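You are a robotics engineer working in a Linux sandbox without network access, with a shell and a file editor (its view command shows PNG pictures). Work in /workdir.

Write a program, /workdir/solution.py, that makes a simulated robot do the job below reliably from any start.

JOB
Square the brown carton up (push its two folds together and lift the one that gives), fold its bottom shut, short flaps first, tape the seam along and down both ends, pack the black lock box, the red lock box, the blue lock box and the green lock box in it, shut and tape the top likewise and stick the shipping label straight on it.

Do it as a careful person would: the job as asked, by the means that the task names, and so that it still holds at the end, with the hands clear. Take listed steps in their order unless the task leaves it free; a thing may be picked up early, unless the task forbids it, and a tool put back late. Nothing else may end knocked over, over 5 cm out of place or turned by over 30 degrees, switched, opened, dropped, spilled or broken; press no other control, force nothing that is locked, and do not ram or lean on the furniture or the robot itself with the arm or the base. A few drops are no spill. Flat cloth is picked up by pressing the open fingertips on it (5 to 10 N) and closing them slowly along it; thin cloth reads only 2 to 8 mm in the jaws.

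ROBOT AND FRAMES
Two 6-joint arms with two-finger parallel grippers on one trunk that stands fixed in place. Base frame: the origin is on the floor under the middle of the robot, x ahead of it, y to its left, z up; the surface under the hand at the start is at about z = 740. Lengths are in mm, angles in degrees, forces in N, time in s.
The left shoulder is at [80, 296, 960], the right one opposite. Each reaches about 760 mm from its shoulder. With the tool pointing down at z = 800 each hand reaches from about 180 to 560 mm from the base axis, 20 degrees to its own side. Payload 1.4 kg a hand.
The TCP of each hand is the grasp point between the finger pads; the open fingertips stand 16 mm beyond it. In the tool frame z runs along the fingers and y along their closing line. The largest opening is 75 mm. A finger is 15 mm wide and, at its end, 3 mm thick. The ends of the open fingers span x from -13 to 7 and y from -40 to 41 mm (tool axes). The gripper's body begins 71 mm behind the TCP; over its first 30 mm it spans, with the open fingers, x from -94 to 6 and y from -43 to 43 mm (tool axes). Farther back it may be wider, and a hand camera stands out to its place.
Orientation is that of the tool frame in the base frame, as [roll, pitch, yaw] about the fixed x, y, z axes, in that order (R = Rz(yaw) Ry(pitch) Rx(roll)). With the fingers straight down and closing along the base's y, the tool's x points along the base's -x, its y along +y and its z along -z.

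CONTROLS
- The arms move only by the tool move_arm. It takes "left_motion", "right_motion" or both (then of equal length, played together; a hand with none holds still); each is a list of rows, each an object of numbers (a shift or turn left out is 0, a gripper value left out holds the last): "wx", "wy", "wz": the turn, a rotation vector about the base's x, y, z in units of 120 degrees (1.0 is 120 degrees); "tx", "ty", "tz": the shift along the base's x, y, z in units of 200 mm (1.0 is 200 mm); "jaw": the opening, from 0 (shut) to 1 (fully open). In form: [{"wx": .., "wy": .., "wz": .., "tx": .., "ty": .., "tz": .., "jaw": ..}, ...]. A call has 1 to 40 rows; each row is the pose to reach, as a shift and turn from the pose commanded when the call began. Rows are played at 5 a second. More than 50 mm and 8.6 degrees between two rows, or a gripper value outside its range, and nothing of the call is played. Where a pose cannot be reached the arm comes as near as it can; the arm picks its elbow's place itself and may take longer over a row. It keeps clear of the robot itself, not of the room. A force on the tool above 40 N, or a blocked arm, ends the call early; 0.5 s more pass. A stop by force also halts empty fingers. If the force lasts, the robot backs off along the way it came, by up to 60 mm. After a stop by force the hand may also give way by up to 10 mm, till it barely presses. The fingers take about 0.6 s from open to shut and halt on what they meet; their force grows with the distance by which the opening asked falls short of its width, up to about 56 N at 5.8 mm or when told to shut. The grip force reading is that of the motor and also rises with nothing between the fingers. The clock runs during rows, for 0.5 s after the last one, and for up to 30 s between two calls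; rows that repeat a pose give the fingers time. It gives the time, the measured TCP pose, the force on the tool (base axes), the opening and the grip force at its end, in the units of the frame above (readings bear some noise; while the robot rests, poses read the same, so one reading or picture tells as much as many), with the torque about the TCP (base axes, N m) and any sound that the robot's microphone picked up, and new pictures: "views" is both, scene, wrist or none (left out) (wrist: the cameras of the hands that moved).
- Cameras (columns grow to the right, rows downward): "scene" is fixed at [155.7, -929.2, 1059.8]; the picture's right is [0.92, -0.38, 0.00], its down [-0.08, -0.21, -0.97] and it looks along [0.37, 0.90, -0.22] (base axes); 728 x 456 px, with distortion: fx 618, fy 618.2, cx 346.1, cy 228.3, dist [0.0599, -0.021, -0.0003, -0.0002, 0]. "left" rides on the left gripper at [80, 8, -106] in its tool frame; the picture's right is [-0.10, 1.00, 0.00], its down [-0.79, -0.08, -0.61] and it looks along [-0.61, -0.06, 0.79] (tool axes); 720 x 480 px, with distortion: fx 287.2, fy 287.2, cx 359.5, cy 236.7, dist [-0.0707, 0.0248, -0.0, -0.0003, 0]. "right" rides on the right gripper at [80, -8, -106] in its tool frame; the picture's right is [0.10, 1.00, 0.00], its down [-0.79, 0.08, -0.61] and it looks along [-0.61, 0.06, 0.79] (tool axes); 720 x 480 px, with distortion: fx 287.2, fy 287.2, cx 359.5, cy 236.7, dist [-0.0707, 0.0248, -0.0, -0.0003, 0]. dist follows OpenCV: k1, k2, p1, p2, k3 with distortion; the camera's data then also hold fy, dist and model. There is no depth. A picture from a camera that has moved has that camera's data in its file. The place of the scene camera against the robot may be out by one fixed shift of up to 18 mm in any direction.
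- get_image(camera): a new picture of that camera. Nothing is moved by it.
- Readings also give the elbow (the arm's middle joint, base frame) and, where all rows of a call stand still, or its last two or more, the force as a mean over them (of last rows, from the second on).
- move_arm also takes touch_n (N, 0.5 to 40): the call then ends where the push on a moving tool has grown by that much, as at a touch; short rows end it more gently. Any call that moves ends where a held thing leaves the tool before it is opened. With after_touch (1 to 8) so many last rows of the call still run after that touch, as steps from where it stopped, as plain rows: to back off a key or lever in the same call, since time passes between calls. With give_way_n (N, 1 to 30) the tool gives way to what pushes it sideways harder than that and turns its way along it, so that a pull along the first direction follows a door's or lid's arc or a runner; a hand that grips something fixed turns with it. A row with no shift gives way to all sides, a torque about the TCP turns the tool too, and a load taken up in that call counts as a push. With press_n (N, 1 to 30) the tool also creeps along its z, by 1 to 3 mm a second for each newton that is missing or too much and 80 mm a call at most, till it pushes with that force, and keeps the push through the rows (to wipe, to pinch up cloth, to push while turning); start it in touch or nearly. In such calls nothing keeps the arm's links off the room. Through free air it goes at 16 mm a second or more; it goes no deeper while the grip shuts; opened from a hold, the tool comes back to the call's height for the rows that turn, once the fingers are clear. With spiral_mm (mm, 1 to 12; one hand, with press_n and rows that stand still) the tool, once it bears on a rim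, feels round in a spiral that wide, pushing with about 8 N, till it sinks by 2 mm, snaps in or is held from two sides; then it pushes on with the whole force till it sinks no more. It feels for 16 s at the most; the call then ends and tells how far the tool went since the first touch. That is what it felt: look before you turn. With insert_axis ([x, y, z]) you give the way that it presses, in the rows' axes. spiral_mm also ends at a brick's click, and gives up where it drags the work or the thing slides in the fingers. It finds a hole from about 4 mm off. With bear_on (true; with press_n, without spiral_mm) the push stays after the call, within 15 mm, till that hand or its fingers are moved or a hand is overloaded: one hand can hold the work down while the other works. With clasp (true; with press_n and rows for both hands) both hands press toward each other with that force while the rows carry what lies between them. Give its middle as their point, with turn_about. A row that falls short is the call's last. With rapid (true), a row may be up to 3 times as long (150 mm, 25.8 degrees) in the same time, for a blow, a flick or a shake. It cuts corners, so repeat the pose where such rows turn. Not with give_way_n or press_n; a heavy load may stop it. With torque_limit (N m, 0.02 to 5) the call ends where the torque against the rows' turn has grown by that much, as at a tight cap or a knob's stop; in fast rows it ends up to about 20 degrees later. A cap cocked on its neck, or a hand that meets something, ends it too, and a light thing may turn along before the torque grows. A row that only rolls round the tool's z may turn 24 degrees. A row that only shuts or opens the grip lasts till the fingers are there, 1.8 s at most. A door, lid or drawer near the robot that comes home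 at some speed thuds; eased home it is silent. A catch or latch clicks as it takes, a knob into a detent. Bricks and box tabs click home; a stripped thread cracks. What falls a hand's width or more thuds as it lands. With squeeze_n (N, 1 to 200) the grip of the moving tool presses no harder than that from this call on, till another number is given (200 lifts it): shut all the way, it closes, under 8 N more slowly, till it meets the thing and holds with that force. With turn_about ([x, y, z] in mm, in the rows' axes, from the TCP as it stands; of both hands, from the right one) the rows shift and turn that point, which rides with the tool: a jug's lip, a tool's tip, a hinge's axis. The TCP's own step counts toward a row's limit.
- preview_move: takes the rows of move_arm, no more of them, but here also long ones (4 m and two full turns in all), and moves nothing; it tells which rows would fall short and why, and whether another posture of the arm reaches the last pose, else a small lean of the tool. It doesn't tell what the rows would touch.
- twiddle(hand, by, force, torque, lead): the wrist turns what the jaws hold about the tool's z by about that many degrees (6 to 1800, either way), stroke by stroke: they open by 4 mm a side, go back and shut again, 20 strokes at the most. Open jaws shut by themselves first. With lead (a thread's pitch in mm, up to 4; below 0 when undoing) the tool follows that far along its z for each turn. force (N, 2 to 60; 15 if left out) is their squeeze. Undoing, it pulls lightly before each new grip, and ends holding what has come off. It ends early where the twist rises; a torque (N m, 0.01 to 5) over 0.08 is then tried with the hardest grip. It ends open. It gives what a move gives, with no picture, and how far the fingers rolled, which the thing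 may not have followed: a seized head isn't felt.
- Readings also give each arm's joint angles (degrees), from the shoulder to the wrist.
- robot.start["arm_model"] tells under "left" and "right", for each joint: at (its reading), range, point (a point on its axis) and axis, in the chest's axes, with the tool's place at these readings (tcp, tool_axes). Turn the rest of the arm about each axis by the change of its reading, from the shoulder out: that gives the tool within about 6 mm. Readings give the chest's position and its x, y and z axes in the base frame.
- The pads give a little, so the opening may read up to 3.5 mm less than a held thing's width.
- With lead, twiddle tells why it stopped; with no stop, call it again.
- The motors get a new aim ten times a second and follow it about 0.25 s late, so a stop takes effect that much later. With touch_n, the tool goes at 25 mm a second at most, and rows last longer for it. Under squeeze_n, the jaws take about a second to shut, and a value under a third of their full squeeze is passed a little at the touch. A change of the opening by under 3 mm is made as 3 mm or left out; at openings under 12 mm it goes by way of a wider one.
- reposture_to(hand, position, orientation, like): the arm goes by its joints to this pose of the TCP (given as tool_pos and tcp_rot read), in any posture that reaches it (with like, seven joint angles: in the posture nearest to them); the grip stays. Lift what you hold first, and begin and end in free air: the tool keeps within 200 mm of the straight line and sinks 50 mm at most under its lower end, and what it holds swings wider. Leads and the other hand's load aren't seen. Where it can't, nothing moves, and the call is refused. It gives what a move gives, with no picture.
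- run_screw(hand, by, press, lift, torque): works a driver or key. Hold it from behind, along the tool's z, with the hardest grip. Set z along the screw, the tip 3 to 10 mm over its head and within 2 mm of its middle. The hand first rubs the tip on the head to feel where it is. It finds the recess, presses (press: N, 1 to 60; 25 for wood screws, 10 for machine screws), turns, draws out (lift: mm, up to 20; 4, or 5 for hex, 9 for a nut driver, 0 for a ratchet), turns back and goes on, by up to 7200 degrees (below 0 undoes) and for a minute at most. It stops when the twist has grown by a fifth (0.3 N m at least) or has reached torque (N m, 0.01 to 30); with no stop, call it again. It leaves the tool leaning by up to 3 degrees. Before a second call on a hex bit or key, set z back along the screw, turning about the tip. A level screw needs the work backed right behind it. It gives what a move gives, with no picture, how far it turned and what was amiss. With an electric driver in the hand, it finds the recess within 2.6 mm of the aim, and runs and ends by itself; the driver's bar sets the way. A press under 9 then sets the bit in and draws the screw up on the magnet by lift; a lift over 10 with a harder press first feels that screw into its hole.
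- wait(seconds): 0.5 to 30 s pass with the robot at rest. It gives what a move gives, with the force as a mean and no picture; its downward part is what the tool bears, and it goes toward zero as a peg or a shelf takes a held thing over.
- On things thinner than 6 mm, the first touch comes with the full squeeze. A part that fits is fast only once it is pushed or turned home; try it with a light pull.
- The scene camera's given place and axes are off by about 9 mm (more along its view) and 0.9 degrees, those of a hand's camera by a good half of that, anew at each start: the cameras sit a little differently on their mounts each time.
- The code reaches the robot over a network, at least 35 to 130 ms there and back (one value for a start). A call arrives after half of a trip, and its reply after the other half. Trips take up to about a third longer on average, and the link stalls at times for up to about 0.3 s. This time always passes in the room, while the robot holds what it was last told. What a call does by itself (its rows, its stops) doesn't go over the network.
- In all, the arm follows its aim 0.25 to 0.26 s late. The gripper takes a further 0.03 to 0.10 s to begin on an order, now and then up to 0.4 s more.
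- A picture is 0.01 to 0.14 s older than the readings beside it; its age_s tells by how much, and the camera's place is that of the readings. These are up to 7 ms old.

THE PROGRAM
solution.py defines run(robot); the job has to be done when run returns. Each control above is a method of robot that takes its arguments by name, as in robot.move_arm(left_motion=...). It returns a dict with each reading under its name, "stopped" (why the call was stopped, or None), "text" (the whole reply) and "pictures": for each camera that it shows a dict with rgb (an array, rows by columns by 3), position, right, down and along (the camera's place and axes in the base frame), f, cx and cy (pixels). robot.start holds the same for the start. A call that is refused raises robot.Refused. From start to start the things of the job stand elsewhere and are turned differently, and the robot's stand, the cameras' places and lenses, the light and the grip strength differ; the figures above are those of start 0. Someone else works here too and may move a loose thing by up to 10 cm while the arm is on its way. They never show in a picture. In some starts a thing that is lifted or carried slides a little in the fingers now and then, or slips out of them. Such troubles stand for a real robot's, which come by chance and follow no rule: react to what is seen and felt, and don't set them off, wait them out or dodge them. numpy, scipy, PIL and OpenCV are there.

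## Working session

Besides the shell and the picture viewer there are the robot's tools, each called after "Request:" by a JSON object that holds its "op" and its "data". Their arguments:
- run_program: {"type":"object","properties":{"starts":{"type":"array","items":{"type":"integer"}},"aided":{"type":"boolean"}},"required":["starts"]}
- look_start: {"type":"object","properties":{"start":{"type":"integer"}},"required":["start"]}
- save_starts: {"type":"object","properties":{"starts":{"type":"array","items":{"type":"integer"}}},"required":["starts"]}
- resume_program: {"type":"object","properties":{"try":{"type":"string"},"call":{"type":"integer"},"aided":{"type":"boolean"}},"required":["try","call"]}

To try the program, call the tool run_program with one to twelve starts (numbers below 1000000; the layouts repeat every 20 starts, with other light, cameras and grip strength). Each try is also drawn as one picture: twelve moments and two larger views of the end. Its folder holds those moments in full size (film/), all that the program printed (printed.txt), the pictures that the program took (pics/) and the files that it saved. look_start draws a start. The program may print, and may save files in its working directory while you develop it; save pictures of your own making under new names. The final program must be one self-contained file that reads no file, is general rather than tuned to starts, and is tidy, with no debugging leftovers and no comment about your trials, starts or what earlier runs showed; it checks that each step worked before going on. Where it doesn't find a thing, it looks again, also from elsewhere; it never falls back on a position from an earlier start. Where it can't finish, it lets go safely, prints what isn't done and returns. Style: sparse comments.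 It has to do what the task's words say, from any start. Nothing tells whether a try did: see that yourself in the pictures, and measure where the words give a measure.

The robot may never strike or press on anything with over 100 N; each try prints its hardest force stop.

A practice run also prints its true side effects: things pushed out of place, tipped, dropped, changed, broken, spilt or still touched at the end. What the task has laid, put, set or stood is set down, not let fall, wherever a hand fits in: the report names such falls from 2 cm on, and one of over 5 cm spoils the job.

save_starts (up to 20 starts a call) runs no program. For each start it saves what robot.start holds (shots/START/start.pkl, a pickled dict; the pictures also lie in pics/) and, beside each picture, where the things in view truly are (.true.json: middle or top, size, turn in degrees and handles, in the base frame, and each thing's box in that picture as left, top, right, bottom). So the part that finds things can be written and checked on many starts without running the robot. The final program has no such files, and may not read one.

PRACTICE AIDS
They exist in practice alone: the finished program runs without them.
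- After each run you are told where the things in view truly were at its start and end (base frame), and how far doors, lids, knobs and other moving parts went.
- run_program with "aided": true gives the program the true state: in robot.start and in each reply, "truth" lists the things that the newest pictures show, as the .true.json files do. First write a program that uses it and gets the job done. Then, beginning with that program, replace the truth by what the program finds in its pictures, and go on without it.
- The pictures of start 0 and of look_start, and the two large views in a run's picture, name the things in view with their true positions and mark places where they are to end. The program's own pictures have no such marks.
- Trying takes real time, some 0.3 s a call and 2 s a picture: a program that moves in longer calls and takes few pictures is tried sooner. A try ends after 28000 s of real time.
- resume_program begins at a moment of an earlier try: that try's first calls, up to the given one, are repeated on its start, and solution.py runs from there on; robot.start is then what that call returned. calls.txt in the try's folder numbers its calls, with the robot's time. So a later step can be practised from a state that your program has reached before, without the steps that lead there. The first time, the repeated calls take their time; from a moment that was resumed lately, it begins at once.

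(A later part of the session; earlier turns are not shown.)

```bash
cd /workdir; cat dev/space.py dev/find.py dev/boxes.py
```

```text
def finger_balls(width):
    rows = ((14, 2, 4.5, -4), (7, 2.5, 4, -11), (0, 3, 3.5, -17), (-10, 4.5, 2, -26), (-21, 6, .5, -35), (-39, 10, -3, -58), (-56, 12, -5, -88))
    return np.array([[x, s * (width / 2 + r), z, r] for z, r, a, b in rows for x in np.linspace(a, b, int((a - b) / (r + 9)) + 2) for s in (1, -1)])


def hand_balls(hand, width):
    """Spheres (x, y, z, radius) that cover the gripper and its camera, in the tool frame."""
    rail = [[x, y, -76, 11] for x in np.linspace(-84, -4, 5) for y in (-33, -11, 11, 33)]
    motor = [[-44, 0, z, 30] for z in (-112, -138, -166)] + [[-84, 0, -96, 14]]
    camera = [[x, 4 * SIDE[hand], -118, 7] for x in (-5, 15, 35, 55)] + [[88, 8 * SIDE[hand], -116, 21]]
    return np.r_[finger_balls(width), rail, motor, camera]


LINK_BALLS = ((1, [[0, 0, z, 42] for z in (70, 135, 200, 264)]), (2, [[x, 0, 63, 41] for x in (50, 100, 150, 200, 240)]),
              (3, [[0, 0, 0, 42], [30, 0, 35, 39], [58, 0, 63, 39], [74, 0, 35, 30], [74, 0, 75, 30]]))


def balls(hand, T, on_tool):
    frames = chain(hand, ik(hand, T)[0])[:6] + [T]
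    parts = [(frames[link][..., None, :, :], np.array(b, float)) for link, b in LINK_BALLS + ((6, on_tool),)]
    return np.concatenate([apply(F, b[:, :3]) for F, b in parts], -2), np.concatenate([b[:, 3] for F, b in parts])


def guarded(P, r):
    """The robot's own guard takes the links to be thicker than they are."""
    return P, r + 18 * (np.arange(len(r)) < 14)


def block(T, lo, hi):
    lo, hi = np.array(lo, float), np.array(hi, float)
    return T @ pose((lo + hi) / 2), (hi - lo) / 2


def block_gap(P, r, frame, half):
    d = np.abs(apply(inv(frame), P)) - half
    return (norm(np.maximum(d, 0), axis=-1) + np.minimum(d.max(-1), 0) - r).min(-1)


def ball_gap(P, r, Q, s):
    d = (P * P).sum(-1)[..., None] + (Q * Q).sum(-1)[..., None, :] - 2 * P @ Q.swapaxes(-1, -2)
    return (np.sqrt(np.maximum(d, 0)) - r[:, None] - s).min((-1, -2))


FURNITURE = {'table': block(pose(), [-500, -1500, 0], [1500, 1500, TABLE]),
             'platform': block(pose(), [-200, -420, 0], [163, 420, 912]),
             'trunk': block(pose(), [-200, -200, 900], [30, 200, 1500]),
             'left foot': block(pose([60, 300, 900]), [-55, -55, 0], [55, 55, 100]),
             'right foot': block(pose([60, -300, 900]), [-55, -55, 0], [55, 55, 100])}


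LONG, WIDE, TALL, FLAP, CARD = 223., 153., 91., 75., 3.5
SIDES = (0, 90, 180, 270)


def carton_pose(x, y, yaw, height=None):
    """The middle of the carton's walls, z toward the end that is worked on: standing, or (no height) lying with that end toward the robot."""
    if height is None:
        return pose([x, y, TABLE + (WIDE + CARD) / 2], turn(Z, yaw) @ turn(Y, -90))
    return pose([x, y, TABLE + height], turn(Z, yaw))


def flap_pose(side, angle):
    """A flap's frame in the carton's: origin on its crease, z toward its edge, x outward. Side is the wall's bearing."""
    across, up = (WIDE / 2, TALL / 2) if side % 180 == 0 else (LONG / 2, TALL / 2 - CARD)
    return pose(R=turn(Z, side)) @ pose([across, 0, up], turn(-Y, angle))


def carton_shape(lying, below, shut=False):
    """Values: x, y, yaw, how far the walls are out of square, and the angles of the four flaps."""
    def faces(p):
        c, s = np.cos(np.radians(p[3])), np.sin(np.radians(p[3]))
        out = []
        for side, angle in zip(SIDES, p[4:]):
            half, F = (LONG if side % 180 == 0 else WIDE) / 2, flap_pose(side, 0)
            low = F[2, 3] + TALL / 2 + below - CARD * (side % 180 > 0 and below == FLAP)
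            out += [apply(F, rectangle(-low, 0, -half - 1.5, half + 1.5, CARD / 2)[:, ::-1]),
                    apply(flap_pose(side, angle), rectangle(0, FLAP, 2 - half, half - 2, CARD / 2 * shut)[:, ::-1])]
        K = shifted(carton_pose(*p[:3]), (c - 1) * WIDE / 2 * Z) if lying else carton_pose(*p[:3], TALL / 2 + below)
        return apply(K, np.array(out) @ np.array([[c, s, 0], Y, Z]))
    return Shape(faces, [like_card], 12, [30, 30, 15, 15 if lying else 3 if below == FLAP else .5] + [2 if shut else 12] * 4)


LOOKS = ((330, 330, 1010, 0, 12, 0, 0), (300, 400, 1000, 40, 15, 0, 0), (330, 300, 980, -50, 20, 0, 0), (400, 330, 950, -75, 40, 0, 0),
         (380, 200, 930, -17, 5, 0, 100), (430, 200, 980, -20, 30, -25, 0), (500, 100, 940, -24, 45, 0, 90), (380, 60, 960, -30, 20, 10, 0),
         (320, 120, 1030, -10, 30, 0, 0), (420, 120, 960, 35, 25, 0, 0), (370, 40, 920, -40, 5, 0, -100), (480, 40, 940, -32, 45, 0, -90),
         (330, 240, 920, 0, 25, -30, 0), (370, 440, 990, 25, 5, 0, 0), (190, 530, 1020, 55, 2, 0, 0))
BOX = np.array([95., 56., 36.])
COLOURS = ('black', 'red', 'blue', 'green')


class Seeing(Body):
    """Knows where the things are, and looks for them."""

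    def seen(self):
        views = [self.view(h) for h in HANDS if h in self.reply.get('pictures', {})]
        for view in views:
            view.hide_balls(*self.other(view.hand).balls(self.other(view.hand).now))
        return views

    def sweep(self, looks):
        views = []
        for i in range(len(looks)):
            goals = {}
            for h, k in (('right', i), ('left', (i + len(looks) // 2) % len(looks))):
                x, y, z, yaw, tilt, side, roll = looks[k]
                s = SIDE[h]
                goals[h] = pose([x, y * s, z], facing(yaw * s, tilt, side * s, roll * s))
            self.travel(**goals, hold=2, jaw={h: 0 for h in HANDS}, views='wrist')
            views += self.seen()
        return views

    def survey(self):
        """Pictures of the table from many sides, which also tell how the arms truly stand."""
        self.blocks['unknown'] = block(pose(), [-500, -900, 0], [900, 900, TABLE + 110])
        views = self.seen()
        for looks in (LOOKS, np.add(LOOKS, [-25, 10, -10, 8, 5, 0, 0])[::2]):
            views += self.sweep(looks)
            missing = self.take_stock(views) if calibrate(views, self.arms) else ['table']
            if not missing:
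                del self.blocks['unknown']
                return views
        raise Failed('not found: ' + ', '.join(missing))

    def take_stock(self, views):
        def found(shape, z, middle, span, turns, least, count=1):
            plan = Plan(views, TABLE + z)
            fits = [shape.fit([plan], p) for p in shape.search([plan], np.array(middle, float), span, turns, count)]
            return [p for p, share, length in sorted(fits, key=lambda f: f[2]) if share > least], plan

        self.top = table_outline(Plan(views, TABLE, 3.))
        self.boxes, self.label, self.flat, self.gun = {}, None, None, None
        for p in found(LABEL_TOP, 75, [540, 80, -90], (320, 400), np.arange(-90, 90, 7.5), .85, 2)[0]:
            self.put_label(place(p))
        places, plan = found(BOX_TOP, 36, [480, 60, 0], (340, 420), np.arange(0, 180, 7.5), .85, 8)
        for p in places:
            if self.label is None or norm(p[:2] - self.label[:2, 3]) > 75:
                self.put_box(box_colour([plan], place(p)), place(p))
        for p in found(FLAT_CARTON, 10, [420, -80, 0], 240, np.arange(-90, 90, 5), .65)[0]:
            self.put_flat(place(p))
        for p in found(GUN, 52, [350, -400, 0], (350, 300), np.arange(-90, 90, 6), .4, 2)[0]:
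            near = [v for v in views if v.tones(apply(place(p), [[[-60, -19, 46], [35, 7, 54]]]))[1].all()]
            p = GUN.spot(sorted(near, key=lambda v: norm(v.T[:2, 3] - p[:2]))[:4], p, (.7, 500), 24, np.arange(-24, 25, 3))
            if p is not None:
                self.put_gun(place(p))
        near = [v for v in views if v.hand == 'right'][::2]
        p, share, length = LEAFLET.fit(views, LEAFLET.search(near, np.array([680, -320, -110.]), (250, 330), np.arange(-60, 61, 6))[0])
        if share > .4:
            self.blocks['leaflet'] = block(place(p) @ pose(-98 * Y, turn(X, -30)), [-212, 0, -5], [212, 150, 302])
            self.leaflet = place(p)
        things = {'label': self.label, 'carton': self.flat, 'tape gun': self.gun, **{c + ' box': self.boxes.get(c) for c in COLOURS}}
        return [name for name, F in things.items() if F is None]

    def on_table(self, P):
        """How far inside the table's edge these points lie."""
        corners = self.top[:, 0].astype(float)
        inward = unit(np.roll(corners, -1, 0) - corners) @ [[0, 1], [-1, 0]]
        return (P[..., :2] @ inward.T - (corners * inward).sum(1)).min(-1)

    def watch(self, target, hands=HANDS, far=330., rise=55., swing=0., skip=(), **options):
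        """Pictures of a point, each from as near to the wanted distance and direction as there is room."""
        azimuth, height, roll, out = combinations(np.arange(-60, 61, 15), np.arange(35, 86, 10), np.arange(-60, 61, 20), [.7, .85, 1, 1.2])
        line, goals, before = turn(-Y, 17) @ Z, {}, {h: self.arms[h].q for h in hands}
        try:
            for h in hands:
                arm, toward = self.arms[h], bearing(target - [60, 300 * SIDE[h], 0])
                R = facing(toward + azimuth, 73 - height) @ turn(line, roll)
                T = pose(target, R) @ pose(-far * out[:, None] * line - [80, 8 * SIDE[h], -106])
                bonus = -np.abs(height - rise) / 3 - np.abs(azimuth - swing * SIDE[h]) / 8 - np.abs(roll) / 10 - 20 * np.abs(out - 1)
                found = self.ranked(h, T[:, None], skip, None, bonus, False, 40, 40)
                if found:
                    goals[h] = T[found[0][1]]
                    arm.q = arm.joints(goals[h])
        finally:
            for h in hands:
                self.arms[h].q = before[h]
        if not goals:
            return []
        self.travel(**goals, skip=skip, hold=2, views='wrist', **options)
        return self.seen()

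    def find(self, name, target, spot, views=(), hands=HANDS, far=330., **options):
        """What spot makes of the given pictures or, failing that, of new ones from several sides."""
        for look in (None, (far, 55, 0), (far + 70, 70, 30), (far + 100, 45, -30)):
            views = self.watch(target, hands, *look, **options) if look else views
            found = spot(views) if views else None
            if found is not None:
                return found
        raise Failed(f'the {name} cannot be found')

    def find_flat(self, views=()):
        spot = lambda views: FLAT_CARTON.spot(views, placing(self.flat), (.65, 450))
        self.put_flat(place(self.find('flat carton', apply(self.flat, -75 * Y), spot, views, far=380.)))

    def find_gun(self, views=()):
        spot = lambda views: GUN.spot(views, placing(self.gun), (.65, 300))
        self.put_gun(place(self.find('tape gun', apply(self.gun, [-30, 0, 40]), spot, views, ('right',), 300.)))

    def find_box(self, colour, views=(), hands=HANDS):
        spot = lambda views: BOX_TOP.spot(views, placing(self.boxes[colour]), (.8, 130), 130, np.arange(-90, 90, 7.5),
                                          lambda p: box_colour(views, place(p)) == colour)
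        self.put_box(colour, place(self.find(colour + ' box', apply(self.boxes[colour], 36 * Z), spot, views, hands)))

    def find_carton(self, views=(), hands=HANDS, **options):
        """Where the squared carton is now; gives how far its walls are out of square."""
        K, shut = self.carton, min(self.flaps.values()) > 80
        lying = K[2, 2] < .5
        guess = [*K[:2, 3], bearing(K[:3, 1]) - 90, self.shear, *self.flaps.values()]
        shape = self.shape = carton_shape(lying, self.below, shut)
        p = self.find('carton', K[:3, 3], lambda views: shape.spot(views, guess, (.55, 400)), views, hands, 380., **options)
        self.shear = p[3]
        self.put_carton(carton_pose(*p[:3], None if lying else TALL / 2 + self.below), p[4:], self.below)

    def put_box(self, colour, B):
        self.boxes[colour] = B
        self.blocks[colour] = block(B, [-BOX[0] / 2, -BOX[1] / 2, 0], BOX * [.5, .5, 1])

    def put_gun(self, F):
        self.gun = F
        self.blocks['gun roll'] = block(F, [-19, -47, 0], [89, 61, 58])
        self.blocks['gun handle'] = block(F, [-153, -31, 0], [0, -7, 48])
        self.blocks['gun head'] = block(F, [60, -64, 0], [154, -20, 58])

    def put_label(self, F):
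        self.label = F
        self.blocks['feeder'] = block(F, [-60, -33, 0], [60, 86, 75])
        self.blocks['label'] = block(F, [-38, -57, 72], [38, 57, 76])

    def put_flat(self, C):
        self.flat = C
        self.blocks['carton'] = block(C, [-122, -262, 0], [122, 112, 13])

    def put_carton(self, K, flaps=(0, 0, 0, 0), below=FLAP):
        self.carton, self.flaps, self.below = K, dict(zip(SIDES, flaps)), below
        self.blocks.pop('carton', None)
        self.blocks['carton inside'] = block(K, [-WIDE / 2, -LONG / 2, -TALL / 2 - below], [WIDE / 2, LONG / 2, TALL / 2])
        for side, angle in self.flaps.items():
            half = (LONG if side % 180 == 0 else WIDE) / 2
            self.blocks[f'carton wall {side}'] = block(K @ flap_pose(side, 0), [-2, -half, -TALL - below], [2, half, 0])
            self.blocks[f'carton flap {side:03}'] = block(K @ flap_pose(side, angle), [-2, 2 - half, 0], [2, half - 2, FLAP])

    def outline(self):
        return np.transpose(combinations([-WIDE / 2 - 2, WIDE / 2 + 2], [-LONG / 2 - 2, LONG / 2 + 2], [-TALL / 2 - self.below, TALL / 2 + FLAP]))



BOX_BALLS = np.array([[x, y, 18, 18] for x in (-30, 0, 30) for y in (-10, 10)] +
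                     [[x, y, z, 5] for x in (-43, 0, 43) for y in (-23.5, 23.5) for z in (5, 31)])


def box_grip(lean, offset, way_round=0, depth=17):
    """The tool in a box's frame, its fingers on the long sides."""
    lean, offset, way_round, depth = np.broadcast_arrays(lean, offset, way_round, depth)
    return pose(R=turn(Z, way_round)) @ tip_at(np.stack([offset, 0 * offset, BOX[2] - depth], -1), turn(-Y, lean) @ axes(-Z, x=X))


def over(T):
    """Short ways down to these tool poses."""
    return np.stack([shifted(T @ pose(-35 * Z), 25 * Z), shifted(T, 24 * Z), T], -3)


def askew(side):
    return pose(18 * Z, turn(X, side)) @ pose(-18 * Z)


class Boxes(Seeing):
    """Finds room on the table and moves the lock boxes."""

    def room_for(self, F, lo, hi, skip):
        """How far a footprint at the places F stays from the other things."""
        P = apply(F[..., None, :, :], ring(rectangle(lo[0], hi[0], lo[1], hi[1], 12), 10))
        return np.min([block_gap(P, 0, *b) for name, b in self.blocks.items() if not name.startswith(('table', *skip))], 0)

    def box_gap(self, B, blocks):
        P = apply(B[..., None, :, :], BOX_BALLS[:, :3])
        return np.min([block_gap(P, BOX_BALLS[:, 3], *b) for b in blocks], 0)

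    def choose_work_place(self):
        """Where the carton is to stand, and what has to stay free for it."""
        x, y, yaw = combinations([410, 425, 440], np.arange(-165, -84, 10), [39])
        F = pose(np.c_[x, y, 0 * x + TABLE], turn(Z, yaw))
        skip = ('carton', 'platform', *COLOURS)
        room = np.minimum(self.room_for(F, [-90, -120], [155, 120], skip), 50) + np.minimum(self.room_for(F, [-30, -200], [30, 0], (*skip, 'gun')), 50)
        edge = self.on_table(apply(F[:, None], rectangle(-90, 90, -115, 115))).min(1)
        self.work = F[np.argmax(room + np.minimum(edge, 20) * 3 - np.hypot(x - 425, y + 135) / 3)]
        self.zone = block(self.work, [-95, -125, 0], [155, 125, 36])
        print('work', placing(self.work), room.max(), edge.max())
        for colour in sorted(COLOURS, key=lambda c: self.box_gap(self.boxes[c], [self.zone])):
            if self.box_gap(self.boxes[colour], [self.zone]) < 5:
                self.move_box(colour, self.free_places(colour))

    def free_places(self, colour, avoid=(), grip=None):
        """Places for a box on the table, best first; with a grip, those at which the right hand can take it so."""
        x, y, yaw = combinations(np.arange(260, 660, 25), np.arange(-60, 400, 25), np.arange(0, 360 if grip is not None else 180, 20))
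        B = pose(np.c_[x, y, 0 * x + TABLE], turn(Z, yaw))
        room = self.box_gap(B, [self.zone, *avoid] + [b for name, b in self.blocks.items() if name not in ('table', colour)])
        sides = self.box_gap(B[:, None] @ pose([[0, 30, 0], [0, -30, 0]]), [b for name, b in self.blocks.items() if name not in ('table', colour)]).min(1)
        usable = (room > 18) & (sides > 0) & (self.on_table(B[:, :3, 3]) > 60)
        B, bonus = B[usable], np.minimum(room, 50)[usable] / 10
        if grip is None:
            return B[np.argsort(np.abs(norm(B[:, :2, 3] - [60, 300], axis=1) - 380) / 40 + np.abs(B[:, 1, 3] - 200) / 100 - bonus)[:240:3]]
        return B[[i for score, i in self.ranked('right', over(B @ grip), (colour, 'table'), 75, bonus)[:120:2]]]

    def hold_box(self, h, grip):
        self.grip = grip
        self.arms[h].held = np.c_[apply(inv(grip), BOX_BALLS[:, :3]), BOX_BALLS[:, 3]]

    def take_box(self, h, colour, grip, side=0):
        """False where the box is no longer where it was, or is missed."""
        arm, B = self.arms[h], self.boxes[colour]
        above = over(B @ askew(side) @ grip)[0]
        self.travel(**{h: above}, jaw={h: 75}, hold=2, views='wrist')
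        self.find_box(colour, self.seen())
        if not np.less(apart(B, self.boxes[colour]), (12, 8)).all() or apart(arm.goal, above)[0] > 5:
            return False
        way = over(self.boxes[colour] @ askew(side) @ grip)
        self.go(**{h: way[1:]}, speed=60, hold=1)
        self.stay(h, jaw={h: 0}, hold=4, squeeze_n=20)
        if not 51 < arm.width < 59:
            self.stay(h, jaw={h: 75}, hold=2)
            self.go(**{h: way[1::-1]}, speed=70)
            return False
        del self.blocks[colour]
        self.hold_box(h, grip)
        self.go(**{h: way[1::-1]}, speed=70, hold=1, views='wrist')
        return self.check_box(h, colour)

    def check_box(self, h, colour):
        """Looks how the box sits in the fingers. False where it has left them."""
        arm = self.arms[h]
        B = arm.now @ inv(self.grip)
        if arm.width < 45:
            arm.held = np.zeros((0, 4))
            self.put_box(colour, place(placing(B)))
            self.find_box(colour)
            return False
        seen, share, length = BOX_TOP.carried(self.seen()[0], B, [10, 1.5, 5, 1.5, 6, 1.5], [[x, 0, z, 0, 0, 0] for x in (0, -8, 8) for z in (0, -6)])
        print('   in hand', colour, (inv(B) @ seen)[:3, 3], rotvec((inv(B) @ seen)[:3, :3]), round(share, 2), round(length))
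        if share > .8 and length > 100:
            self.hold_box(h, inv(seen) @ arm.now)
        self.show_box(h, colour)
        return True

    def plan_move(self, colour, places):
        lean, offset, way_round, side = combinations(np.arange(-60, 61, 10), [-20, 0, 20], [0, 180], [-24, -16, -8, 0, 8, 16, 24])
        grips = box_grip(lean, offset, way_round, 20)
        ease = -np.abs(side) - np.abs(lean) / 15 - np.abs(offset) / 10
        options = []
        for h in HANDS:
            found = self.ranked(h, over(self.boxes[colour] @ askew(side) @ grips), (colour, 'table'), 75, ease, most=8)
            if not found or not len(places):
                continue
            score, i = np.array(found[:40]).T
            k, j = combinations(np.arange(len(i)), np.arange(2 * len(places)))
            i, goals = i.astype(int)[k], places[j // 2] @ pose(R=turn(Z, 180. * (j % 2)))
            options += [(s, h, grips[i[n]], side[i[n]], goals[n])
                        for s, n in self.ranked(h, over(goals @ grips[i]), (colour, 'table'), 70, score[k] - j / 24, count=20)[:1]]
        if not options:
            raise Failed(f'no way to move the {colour} box')
        return max(options, key=lambda o: o[0])

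    def move_box(self, colour, places):
        """Sets a box down at one of these places, the earlier the better."""
        for attempt in range(5):
            score, h, grip, side, goal = self.plan_move(colour, places)
            print('move', colour, h, score, side, placing(goal))
            self.park(self.other(h).hand)
            if not self.take_box(h, colour, grip, side):
                continue
            self.travel(**{h: over(goal @ grip)[0]}, views='wrist')
            if not self.check_box(h, colour):
                continue
            way = over(goal @ self.grip)
            self.go(**{h: way[1:]}, speed=50, hold=1)
            self.stay(h, jaw={h: 75}, hold=2)
            self.arms[h].held = np.zeros((0, 4))
            self.put_box(colour, goal)
            self.go(**{h: way[1::-1]}, speed=80, hold=1, views='wrist')
            return self.find_box(colour, self.seen())
        raise Failed(f'the {colour} box cannot be taken')
```

```bash
cd /workdir; cat dev/job.py dev/gun.py dev/fold.py
```

```text
FLAT_PLACE = np.array([420., -80, 0])


class Job(Boxes):
    def on_wall(self, angle, x, R):
        """The fingertips under the fold that rises, in the flat carton's frame."""
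        angle = np.asarray(angle, float)
        c, s = np.cos(np.radians(angle)), np.sin(np.radians(angle))
        r, out = np.interp(angle, [0, 45, 90, 110], [154.5, 149, 142, 138]), np.interp(angle, [0, 6, 45, 90], [1, 6, 7, 6])
        p = np.stack([0 * c, -109.5 - r * c - out * s, 4 + r * s - out * c], -1)
        return tip_at(p + x * X, turn(X, np.interp(angle, [20, 90], [0, 10])) @ R)

    def plan_square(self, C):
        """A way for the left fingertips in between the layers and a place for the right ones, in the carton's frame."""
        tilt, side, roll, y = combinations([28, 36, 45], np.arange(-50, 31, 10), [90, -90], [10, 40, 70, 95])
        way = np.array([[-135, 0, 40], [-135, 0, 6], [-116, 0, 6], [-114, 0, 3]]) + y[:, None, None] * Y
        pins = tip_at(way, facing(0, tilt, side, roll)[:, None])
        borne = np.flatnonzero(self.on_table(apply(C, way[:, -1])) > 8)
        bonus = 4 * (roll > 0) - tilt / 10 - np.abs(side + 15) / 8 - np.abs(y - 40) / 30
        left = self.ranked('left', C @ pins[borne], ('carton', 'table'), 0, bonus[borne], count=40)
        tilt, side, yaw, x = combinations([-10, 0, 10, 20, 30, 40], [3, 10], [-30, -15, 0, 15, 30], [-30, -15, 0, 15, 30])
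        R = facing(yaw, tilt, side)
        arcs = self.on_wall([0, 10, 30, 60, 90, 115, 135], x[:, None, None], R[:, None])
        arcs[:, 0, 1, 3] -= 6
        right = self.ranked('right', C @ arcs, ('carton', 'table'), 0, -np.abs(yaw) / 6 - np.abs(tilt - 10) / 12 - np.abs(x + 15) / 20, count=40)
        score, i, j = self.pair({'left': C @ pins[borne][:, [3] * 7], 'right': C @ arcs}, {'left': left, 'right': right})
        print('square', placing(C), left[:1], right[:1], score)
        return (pins[borne[i]], x[j], R[j]) if score > 18 else None

    def flat_place(self):
        """A place to which the flat carton can be drawn and where there is room to square it up."""
        C, outline = self.flat, ([-122, -261], [122, 110], ('carton', 'platform'))
        moves = np.transpose(combinations(np.arange(-100, 181, 20), np.arange(-100, 161, 20), np.arange(-40, 41, 10)))
        goals = pose(apply(C, -75 * Y) + moves * [1, 1, 0], turn(Z, moves[:, 2]) @ C[:3, :3]) @ pose(75 * Y)
        room = self.room_for(goals, *outline)
        cost = norm(moves * [1, 1, 3], axis=1) / 2 + norm((np.array([placing(G) for G in goals]) - FLAT_PLACE) * [1, .7, 2.5], axis=1) - 3 * np.minimum(room, 25)
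        usable = (room > 8) & (self.on_table(apply(goals, [-122, 40, 0])) > 20)
        least = min(self.room_for(C, *outline) - 2, 8)
        free = (G for G in goals[usable][np.argsort(cost[usable])[:200]] if self.room_for(blend(C, G, np.linspace(0, 1, 8)), *outline).min() > least)
        return next((G for G, attempt in zip(free, range(8)) if self.plan_square(G)), None)

    def slide_flat(self):
        """Moves boxes that are in the way; then fingertips pressed on the flat carton draw it to a better place."""
        zone = block(place(FLAT_PLACE), [-150, -261, 0], [122, 110, 36])
        order, blocks = sorted(COLOURS, key=lambda c: self.box_gap(self.boxes[c], [zone])), self.blocks
        for count in range(5):
            self.blocks = {name: b for name, b in blocks.items() if name not in order[:count]}
            G, self.blocks = self.flat_place(), blocks
            if G is not None:
                break
        else:
            raise Failed('no room to square the carton up')
        print('clear', order[:count])
        for colour in order[:count]:
            self.move_box(colour, self.free_places(colour, [block(G, [-190, -270, 0], [130, 150, 36])]))
        self.find_flat()
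        C = self.flat
        tilt, way_round, x, y = combinations([0, 10, 20, 30], [0, 20, -20, 90], [-25, 0, 25], [-110, -75, -40])
        holds = tip_at(np.c_[x, y, 0 * x + 8], facing(0, tilt, 0, way_round))
        ways = shifted(blend(C, G, [0, 0, .5, 1, 1]) @ holds[:, None], np.array([50, 0, 0, 0, 50])[:, None] * Z)
        found = [(score, h, i) for h in HANDS for score, i in self.ranked(h, ways, ('carton', 'table'), 70, -tilt / 5 - np.abs(y + 75) / 20, False, count=20)]
        if not found:
            raise Failed('the flat carton is out of reach')
        score, h, i = max(found)
        print('slide', placing(G), h, score, tilt[i], way_round[i], x[i], y[i])
        self.travel(**{h: ways[i, 0]}, jaw={h: 70})
        self.go(**{h: shifted(ways[i, 1], 3 * Z)}, speed=60)
        self.go(**{h: ways[i, 1]}, rows=4, push={h: -8 * Z})
        along = unit(ways[i, 3, :3, 3] - ways[i, 1, :3, 3] + 1e-6)
        self.stay(h, push={h: 2 * along - 8 * Z})
        self.go(**{h: ways[i, 2:4]}, speed=40, spin=15, hold=1)
        self.state(self.arms[h].exerted())
        self.stay(h, push={h: 0 * Z})
        self.go(**{h: ways[i, 4]})
        self.put_flat(G)

    def square(self):
        """Holds the lower layer down and lifts the far fold, over the upright until the walls stay square."""
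        for attempt in range(5):
            plan, C = self.plan_square(self.flat), self.flat
            if plan is None:
                self.slide_flat()
                self.find_flat()
                continue
            pin, x, R = plan
            self.travel(left=C @ shifted(pin[0], 40 * Z), right=C @ shifted(self.on_wall(0, x, R), [0, -6, 90]), jaw={h: 0 for h in HANDS}, hold=2, views='wrist')
            self.find_flat(self.seen())
            if np.less(apart(C, self.flat), (12, 4)).all() and apart(self.left.goal, C @ shifted(pin[0], 40 * Z))[0] < 5:
                break
        else:
            raise Failed('the flat carton does not stay where it can be squared up')
        C = self.flat
        pin, at = C @ pin, lambda *angles: C @ self.on_wall(angles, x, R)
        start = shifted(at(0)[0], -6 * C[:3, 1])
        self.go(left=pin[:2], speed=60)
        self.go(left=pin[2], speed=25)
        self.go(left=pin[3], speed=5, push={'left': -12 * Z})
        self.go(right=start, speed=60)
        self.go(right=at(0), speed=10, push={'right': 4 * unit((pin[3] - start)[:3, 3] * [1, 1, 0])})
        self.go(right=at(6, 12, 20, 30), speed=35)
        self.go(right=at(40, 50, 60), speed=60, push={'right': C[:3, 1]}, views='wrist')
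        self.state()
        top, low, shape = 133, 60, carton_shape(True, FLAP)
        for attempt in range(5):
            self.go(right=at(*np.linspace(low, top, 8)[1:]), speed=110, hold=25, push={'right': -Z})
            self.state()
            self.go(left=self.left.goal, right=at(*np.linspace(top, low, 8)[1:]), speed=70, hold=2, push={'right': 0 * Z}, views='wrist')
            views = self.seen()
            fits = [shape.fit(views, [*placing(C @ pose(WIDE / 2 * np.sin(np.radians(s)) * Y)), s, 0, 0, 0, 0]) for s in range(-28, 21, 8)]
            p, share, length = max(fits, key=lambda f: f[1] * f[2])
            print('walls', p, share, length, self.wall_angle())
            if p[3] > -3:
                break
            top = min(top - p[3] * .5, 145)
        self.go(left=shifted(pin[3], -70 * pin[3, :3, 2]), right=shifted(self.right.goal, 40 * Z), push={'left': 0 * Z})
        self.shear = p[3]
        self.put_carton(carton_pose(*p[:3]))

    def on_flap(self, side, angles, along, R, r=60.):
        """Tool poses with the shut fingertips on the outside of a flap."""
        F = self.carton @ flap_pose(side, np.asarray(angles, float))
        return tip_at(apply(F, np.stack(np.broadcast_arrays(6., along, r), -1)), R, [-1.5, 0, 12])

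    def best(self, h, T, skip=(), width=None, bonus=0., alone=True):
        """Of the tool paths T[i], the index and score of the one with most room to joint limits and to things."""
        room = self.arms[h].room(T).min(1)
        score = np.where(room > 2, np.minimum(room, 15), -999.)
        for i in np.argsort(-score - bonus)[:300]:
            if score[i] > 0:
                jump = np.abs(np.diff(ik(h, T[i])[0], axis=0)).max(initial=0)
                score[i] = min(score[i], self.clearance(h, T[i], skip, width, alone).min()) + 1000 - 99 * (jump > 45)
        score = score - 1000
        i = np.argmax(score + bonus)
        return i, score[i]

    def stand_up(self, goal, sag=4.):
        """Takes the lying carton by its upper long flap, lets it swing under the hand and stands it at the goal."""
        K, t = self.carton, np.linspace(0, 1, 9)[1:]
        corners = self.outline()
        start = bearing(K[:3, 1]) - 90
        y, swing, roll, off, way_round = combinations([-50, -25, 0, 25, 50], np.arange(-45, 46, 15), [90, -90], [0, -10, -20], [0, 1])
        yaws = (bearing(goal[:3, 0]) - start) % 180 - np.array([[0], [180]])
        path = pose(blend(K, goal, t)[:, :3, 3], turn(Z, start + np.interp(t, [.2, 1], [0, 1]) * yaws) @ turn(Y, 90 * t - 90))
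        path = shifted(path, (TABLE + np.interp(t, [.3, .6], [0, 15]) - apply(path[:, :, None], corners)[..., 2].min(-1))[..., None] * Z)
        ends = pose(goal[:3, 3], path[:, -1:, :3, :3])
        bend = np.interp(t, [0, .4], [-12, -sag])
        grips = pose(y[:, None] * Y + 54 * Z, turn(X, swing) @ DOWN @ turn(Z, roll))
        first = K @ pose(flap_pose(0, 0)[:3, 3]) @ pose(54 * Z, turn(-Y, off)) @ pose(-54 * Z) @ grips
        carried = (np.concatenate([path, ends, ends], 1) @ flap_pose(0, np.r_[bend, -sag, 0]))[way_round] @ grips[:, None]
        ways = np.concatenate([(first @ pose(-55 * Z))[:, None], first[:, None], carried, carried[:, -1:] @ pose(-45 * Z)], 1)
        found = {h: self.best(h, ways, 'carton', 20, off / 4 - np.abs(y) / 20 - np.abs(swing) / 20) for h in HANDS}
        h = max(HANDS, key=lambda h: found[h][1] + off[found[h][0]] / 4)
        i, score = found[h]
        print('stand', found, h, y[i], swing[i], roll[i], off[i], yaws[way_round[i]])
        if score < 0:
            for h in HANDS:
                r = self.arms[h].room(ways); print(h, (r > 0).sum(0), r[r.min(1).argmax()])
            raise Failed('no way to stand the carton up')
        way = ways[i]
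        self.travel(**{h: way[0]}, jaw={h: 36})
        self.go(**{h: way[1]}, speed=60)
        self.stay(h, jaw={h: 0}, hold=4, squeeze_n=25)
        self.state()
        self.go(**{h: way[2:-3]}, speed=100, spin=30, hold=3)
        self.state()
        self.go(**{h: way[-3]}, speed=30)
        self.state()
        self.go(**{h: way[-2]}, spin=20, hold=2)
        self.state()
        self.stay(h, jaw={h: 36}, hold=3)
        self.go(**{h: way[-1]}, speed=80)
        self.state()


ROLLER, GUN_MASS = np.array([148., -53.5, 30.]), .44
GUN_BALLS = np.array([[35 + 38 * np.cos(a), 7 + 38 * np.sin(a), z, 18] for a in np.arange(0, 6.2, .63) for z in (17, 43)] +
                     [[x, -19, 29, 20] for x in (-135, -105, -75, -45)] +
                     [[x, y, z, 13] for x, y in ((148, -53.5), (126, -37), (104, -25)) for z in (13, 30, 47)])


def gun_on(S, along, up, lean):
    """The gun with its roller's axle at a place over the seam S, leaning forward from the upright."""
    along, up, lean = np.broadcast_arrays(along, up, np.asarray(lean, float))
    return S @ pose(np.stack([along, 0 * along, up], -1), turn(Y, lean) @ np.array([[0, -1, 0], [0, 0, 1], [-1, 0, 0.]])) @ pose(-ROLLER)


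class GunJob(Job):
    def take_gun(self, grip):
        arm, T = self.right, self.gun @ grip
        self.travel(right=T @ pose(-65 * Z), jaw={'right': 50})
        self.go(right=T, speed=70, hold=1)
        self.stay('right', jaw={'right': 0}, hold=4, squeeze_n=200)
        self.grip = grip
        arm.held = np.c_[apply(inv(grip), GUN_BALLS[:, :3]), GUN_BALLS[:, 3]]
        arm.load = (6, apply(inv(grip), [20, -8, 28]), GUN_MASS)
        arm.point = apply(inv(grip), ROLLER)
        for name in [n for n in self.blocks if n.startswith('gun')]:
            del self.blocks[name]
        self.go(right=shifted(T, 35 * Z), speed=60, hold=1)

    def lay_gun(self, F):
        arm, T = self.right, F @ self.grip
        self.travel(right=shifted(T, 35 * Z))
        self.go(right=T, speed=40)
        arm.held, arm.load, arm.point = np.zeros((0, 4)), None, TIP
        self.stay('right', hold=1)
        self.stay('right', jaw={'right': 50}, hold=2)
        self.go(right=T @ pose(-65 * Z), speed=100)
        self.put_gun(F)

    def roll(self, s, z, lean, force, normal=None, speed=35, **options):
        """One step of the gun's roller along the seam. Contact corrects the surface's place, the readings correct the drift."""
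        S = self.seam
        self.go(left=self.left.goal, right=gun_on(S @ pose(self.bias + self.trim), s, z, lean) @ self.grip, speed=speed, spin=15, hold=1,
                rows=int(1.5 * abs(force[0] - self.right.push @ S[:3, 0]) + .5 * abs(force[2] - self.right.push[2])),
                push={'right': S[:3, :3] @ force, 'left': -.45 * force[0] * S[:3, 0] - 18 * Z}, **options)
        err = apply(inv(S), self.right.tip) - [s, 0, z] - self.bias
        if normal is not None:
            self.bias = self.bias + normal * (err @ normal)
            err -= normal * (err @ normal)
        self.trim = np.clip(self.trim - .6 * err, -20, 20)
        self.state(self.count, s, z, lean, 'F', self.right.exerted() @ S[:3, :3], 'err', err, 'bias', self.bias, 'trim', self.trim)

    def steady(self, rights):
        """The left fingertips press the carton down beside the seam, clear of these poses of the right hand."""
        along, azimuth, tilt, roll = combinations([65, 80], np.arange(220, 330, 15), [30, 40, 50, 60], np.arange(0, 360, 30))
        T = tip_at(apply(self.seam, np.c_[along, 0 * along - 53, 0 * along]), facing(azimuth, tilt, 0, roll))
        ways = shifted(T[:, None], np.array([30, 0])[:, None] * Z)
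        score, i = np.array(self.ranked('left', ways, ('carton inside', 'carton flap', 'carton wall'), 0, -tilt / 10, count=400)).T
        i = i.astype(int)
        gap = np.min([self.arm_gap(T[i], right[None], (0, None)) for right in rights], 0)
        k = np.argmax(np.minimum(gap, 12) + score / 3)
        print('steady', gap[k], score[k], along[i[k]], azimuth[i[k]], tilt[i[k]], roll[i[k]])
        self.go(left=shifted(self.left.goal, 25 * Z), push={'left': 0 * Z}, speed=50)
        self.travel(left=ways[i[k], 0], jaw={'left': 0})
        self.go(left=shifted(T[i[k]], 2 * Z), speed=50)
        self.go(left=T[i[k]], speed=5, push={'left': -14 * Z})
        self.state(self.count, 'steady', self.left.exerted(), apply(inv(self.seam), self.left.tip))

    def tape(self):
        self.seam = self.carton @ pose((TALL / 2 + 2) * Z, turn(Z, 90))
        self.bias, self.trim = np.zeros(3), np.zeros(3)
        self.travel(right=gun_on(self.seam, -160, -60, 0) @ self.grip)
        self.roll(-138, -65, 0, 0 * X)
        self.roll(-127, -65, 0, 1.5 * X, X)
        for z, f in ((-65, 4), (-45, 4), (-45, 5), (-25, 5), (-25, 6), (-4, 6)):
            self.roll(-125, z, 0, f * X, X)
        self.roll(-126, -2, 1, 0 * X)
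        self.roll(-122, 19, 2, 0 * X)
        self.roll(-98, 19, 4, 0 * X)
        self.roll(-96, 13, 5, -2 * Z, Z)
        for s in (-96, -75, -50, -20):
            self.roll(s, 12, np.interp(s, [-100, -15], [5, 12]), -6 * Z, Z)
        self.steady(gun_on(self.seam, [60, 105, 130, 125, 125, 128.], [12, 12, 12, -20, -70, -70.], [25, 38, 42, 46, 46, 36]) @ self.grip)
        for s in (15, 45, 75, 108):
            self.roll(s, 12, np.interp(s, [-15, 105], [12, 40]), -6 * Z, Z)
        self.roll(113, 14, 42, 0 * X)
        self.roll(133, 12, 44, 0 * X)
        self.roll(133, -6, 46, 0 * X)
        self.roll(126, -6, 47, -1.5 * X, X)
        for z, f in ((-6, 6), (-25, 6), (-25, 5), (-48, 5), (-48, 4), (-70, 4)):
            self.roll(125, z, 47, -f * X, X)
        for s, lean in ((125, 41), (126, 36), (128, 31)):
            self.roll(s, -70, lean, -4 * X)
            if 'snap' in str(self.reply.get('heard')):
                break
        self.roll(135, -70, lean, 0 * X)
        self.go(right=gun_on(self.seam, [160, 160], [-60, 40], [38, 25]) @ self.grip)
        self.go(left=self.above('left', 30), push={'left': 0 * Z}, speed=60)


SHORT_STEPS = np.array([-22, -22, 0, 20, 35, 50, 70, 90, 105, 118])
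LONG_STEPS = np.array([-15, -15, 0, 15, 30, 44, 58, 74, 90])
PINCH_STEPS = np.array([0, 15, 27, 38, 45, 52])
FOOT = np.array([-52, 0, -16.5])
SHORT_FLAPS = ('carton inside', 'carton flap 090', 'carton flap 270')


class FoldJob(GunJob):
    def set_flaps(self, *flaps):
        self.put_carton(self.carton, flaps, self.below)

    def flap_ways(self, side, angles, along):
        """Ways of pushing a flap through these angles with the shut fingertips, and how good each is."""
        inward, sideways, roll, change = combinations(np.arange(-40, 41, 10), np.arange(-45, 46, 15), np.arange(0, 360, 30), [0, .5])
        lean = 1 - change[:, None] * np.clip(angles / angles[-1], 0, 1)
        R = turn(Y, inward[:, None] * lean) @ turn(X, sideways[:, None] * lean) @ (DOWN @ turn(Z, roll))[:, None]
        ways = self.on_flap(side, angles, along, self.carton[:3, :3] @ turn(Z, side) @ R)
        ways[:, 0, 2, 3] += 45
        self.info = np.c_[inward, sideways, roll, change]
        return ways, -np.abs(inward - 25 + angles[2]) / 6 - np.abs(sideways) / 15

    def foot_ways(self, side):
        """Ways of pressing both short flaps down with the long edge of the fingers, leaving room for one long flap."""
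        lean, way_round, skew, x = combinations(np.arange(-40, 41, 10), [90, -90], [-20, -10, 0, 10, 20], [-10, -20, -30])
        R = turn(Y, lean) @ turn(Z, way_round + skew) @ DOWN @ turn(Y, 34)
        feet = self.carton @ pose(R=turn(Z, side)) @ tip_at(x[:, None] * X + (TALL / 2 - 8) * Z, R, FOOT)
        self.info = np.c_[lean, way_round, skew, x]
        return shifted(feet[:, None], np.array([95, 45, 0, 0, 0, 0, 30, 95])[:, None] * Z), -np.abs(lean) / 10 - np.abs(skew) / 10

    def pinch_ways(self, side):
        """Ways of taking a flap by a corner, turning it inward and letting it go."""
        end, y, swing, roll = combinations([1, -1], [70, 80, 90, 98], np.arange(30, 81, 10), [90, -90])
        grips = pose(np.c_[0 * y, end * y, 0 * y + 56], turn(X, -end * swing) @ DOWN @ turn(Z, roll))
        ways = self.carton @ flap_pose(side, np.r_[0, PINCH_STEPS, PINCH_STEPS[2]]) @ grips[:, None]
        ways[:, [0, -1]] = ways[:, [0, -1]] @ pose(-65 * Z)
        self.info = np.c_[end, y, swing, roll]
        return ways, -np.abs(y - 80) / 10

    def plan_long(self):
        options = []
        for side in (0, 180):
            ways, bonus = self.pinch_ways(side); wi = self.info
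            feet, ease = self.foot_ways(side); fi = self.info
            self.set_flaps(-5, 98, -5, 98)
            ranks = {'left': self.ranked('left', ways, ('carton inside', f'carton flap {side:03}'), 4, bonus, most=6, count=80)}
            self.set_flaps(*np.roll([42, 90, -10, 90], side // 90))
            ranks['right'] = self.ranked('right', feet, SHORT_FLAPS, 0, ease, most=8, count=40)
            score, i, j = self.pair({'right': feet, 'left': ways[:, [0, 1, 1, 2, 3, 4, 4, 4]]}, ranks)
            if i is not None:
                options.append((score, side, ways[i], feet[j], wi[i], fi[j]))
        self.set_flaps(0, 70, 0, 70)
        return sorted(options, key=lambda o: -o[0])

    def plan_pair(self, sides, angles, alongs):
        options, skip = [], ('carton inside', *(f'carton flap {side:03}' for side in sides))
        for order in (sides, sides[::-1]):
            for along in alongs:
                paths, ranks, info = {}, {}, {}
                for h, side in zip(HANDS, order):
                    paths[h], bonus = self.flap_ways(side, angles, along if side == sides[0] else -along)
                    ranks[h] = self.ranked(h, paths[h], skip, 0, bonus, count=60)
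                score, i, j = self.pair(paths, ranks)
                if i is not None:
                    options.append((score, dict(zip(HANDS, order)), {'left': paths['left'][i], 'right': paths['right'][j]}, along, self.info[i], self.info[j]))
        return sorted(options, key=lambda o: -o[0])

    def bear(self, side, angle, force, drag=0.):
        """A force across a flap, with a share along it that presses the carton on the table."""
        return -force * (self.carton @ flap_pose(side, angle))[:3, :3] @ [1, 0, drag]

    def push_pair(self, sides, angles, forces, alongs=(0,)):
        """Two fingertips push opposite flaps over, so that their forces on the carton cancel."""
        self.park(*HANDS)
        self.locate()
        options = self.plan_pair(sides, angles, alongs)
        if not options:
            raise Failed('no room to fold the flaps')
        score, sides, ways = options[0][:3]
        print(score, sides, *options[0][3:])
        at = lambda k: {h: ways[h][k] for h in HANDS}
        self.travel(**at(0), jaw={h: 0 for h in HANDS})
        self.go(**at(1), speed=80)
        self.go(**at(2), speed=40)
        for k, force in enumerate(forces, 3):
            self.go(**at(k), speed=45, push={h: self.bear(sides[h], angles[k], force) for h in HANDS}, hold=1 + 15 * (k == len(angles) - 1))
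            self.state(self.count, angles[k], self.left.exerted(), self.right.exerted())
        back = np.flatnonzero(angles >= .45 * angles[-1])[::-1]
        self.go(**at(back), speed=70, push={h: 0 * Z for h in HANDS})
        self.go(**{h: self.above(h, 60) for h in HANDS})
        self.state(self.count, 'free')

    def fold_short(self):
        self.push_pair((90, 270), SHORT_STEPS, (4.5, 4.5, 4.5, 3.5, 2.5, 2.5, 2.5))
        self.set_flaps(0, 70, 0, 70)

    def fold_long(self):
        self.park(*HANDS)
        self.locate()
        options = self.plan_long()
        if not options:
            raise Failed('no room to fold the long flaps')
        score, side, pinch, foot = options[0][:4]
        print(score, side, *options[0][4:])
        self.travel(left=pinch[0], right=foot[0], jaw={'right': 0, 'left': 30})
        self.right.point = FOOT
        self.go(left=pinch[1], right=foot[1], speed=60)
        self.go(left=pinch[1], right=foot[2], speed=40, push={'right': -4 * Z}, jaw={'left': 0}, squeeze_n=30, hold=2)
        self.state(self.count, 'foot', self.right.exerted())
        self.go(left=pinch[2:5], spin=20, push={'left': -3 * Z}, hold=1)
        self.go(right=foot[-1], speed=80, push={'right': 0 * Z})
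        self.right.point = TIP
        self.go(left=pinch[5:7], spin=20)
        self.state(self.count, 'turned')
        other = 180 - side
        self.set_flaps(*np.roll([PINCH_STEPS[-1], 88, 0, 88], side // 90))
        ways, bonus = zip(*[self.flap_ways(other, LONG_STEPS, along * (1 - other / 90)) for along in (-35, -20, -5)])
        ways, bonus = np.concatenate(ways), np.concatenate([b + 2 * k for k, b in enumerate(bonus)])
        found = self.ranked('right', ways, SHORT_FLAPS + (f'carton flap {other:03}', f'carton wall {other}'), 0, bonus, False, 8, 60)
        if not found:
            raise Failed('no room to fold the last flap')
        way = ways[found[0][1]]
        print(found[0], self.info[found[0][1] % len(self.info)], found[0][1] // len(self.info))
        self.travel(right=way[0])
        self.go(right=way[1], speed=80)
        self.go(right=way[2], speed=40)
        for k, j in zip(range(3, len(way)), (6, 6, 5, 4, 3, 3)):
            force = self.bear(other, LONG_STEPS[k], 6)
            self.go(left=pinch[j], right=way[k], speed=45, spin=25, push={'right': force, 'left': -force * [1, 1, 0] - 2 * Z}, hold=1)
            self.state(self.count, LONG_STEPS[k], self.left.exerted(), self.right.exerted())
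        self.stay('left', push={'left': 0 * Z})
        self.stay('left', jaw={'left': 26}, hold=2)
        self.go(left=pinch[7], speed=60)
        self.state(self.count, 'let go')
        self.set_flaps(*np.roll([28, 90, 90, 90], side // 90))
        self.hold_shut(side)
        self.go(right=self.above('right', 60), push={'right': 0 * Z})
        self.state(self.count, 'held', self.left.exerted())

    def hold_shut(self, side, angles=np.array([10, 10, 28, 45, 60, 75, 90]), width=40):
        """The left hand presses the last flap down and holds both, a finger on either side of the seam."""
        self.locate()
        tilt, way_round, y = combinations(np.arange(0, 56, 5), [90, -90], [50, 60, 70, 80, 90])
        R = self.carton[:3, :3] @ turn(-X, tilt) @ turn(Z, way_round) @ DOWN
        tips = apply(self.carton @ flap_pose(side, angles), [3.5, 0, 55]) - (width / 2 + 1.5) * self.carton[:3, :3] @ heading(side)
        tips[0, 2] += 45
        ways = tip_at(tips + y[:, None, None] * self.carton[:3, 1], R[:, None], [0, 0, 15])
        found = self.ranked('left', ways, ('carton inside', 'carton flap', 'carton wall'), width, -np.abs(tilt - 30) / 10 - y / 4, False)
        if not found:
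            raise Failed('no room to hold the flaps shut')
        i = found[0][1]
        print(found[0], tilt[i], way_round[i], y[i])
        self.travel(left=ways[i, 0], jaw={'left': width})
        self.go(left=ways[i, 1:3], speed=60)
        for k, force in enumerate((3.5, 6, 6.5), 3):
            self.go(left=ways[i, k], speed=45, push={'left': self.bear(side, angles[k], force)})
            self.state(self.count, self.left.exerted())
        self.go(left=ways[i, -1], speed=30, push={'left': -15 * Z}, hold=2, views='scene')
        self.set_flaps(90, 90, 90, 90)
```

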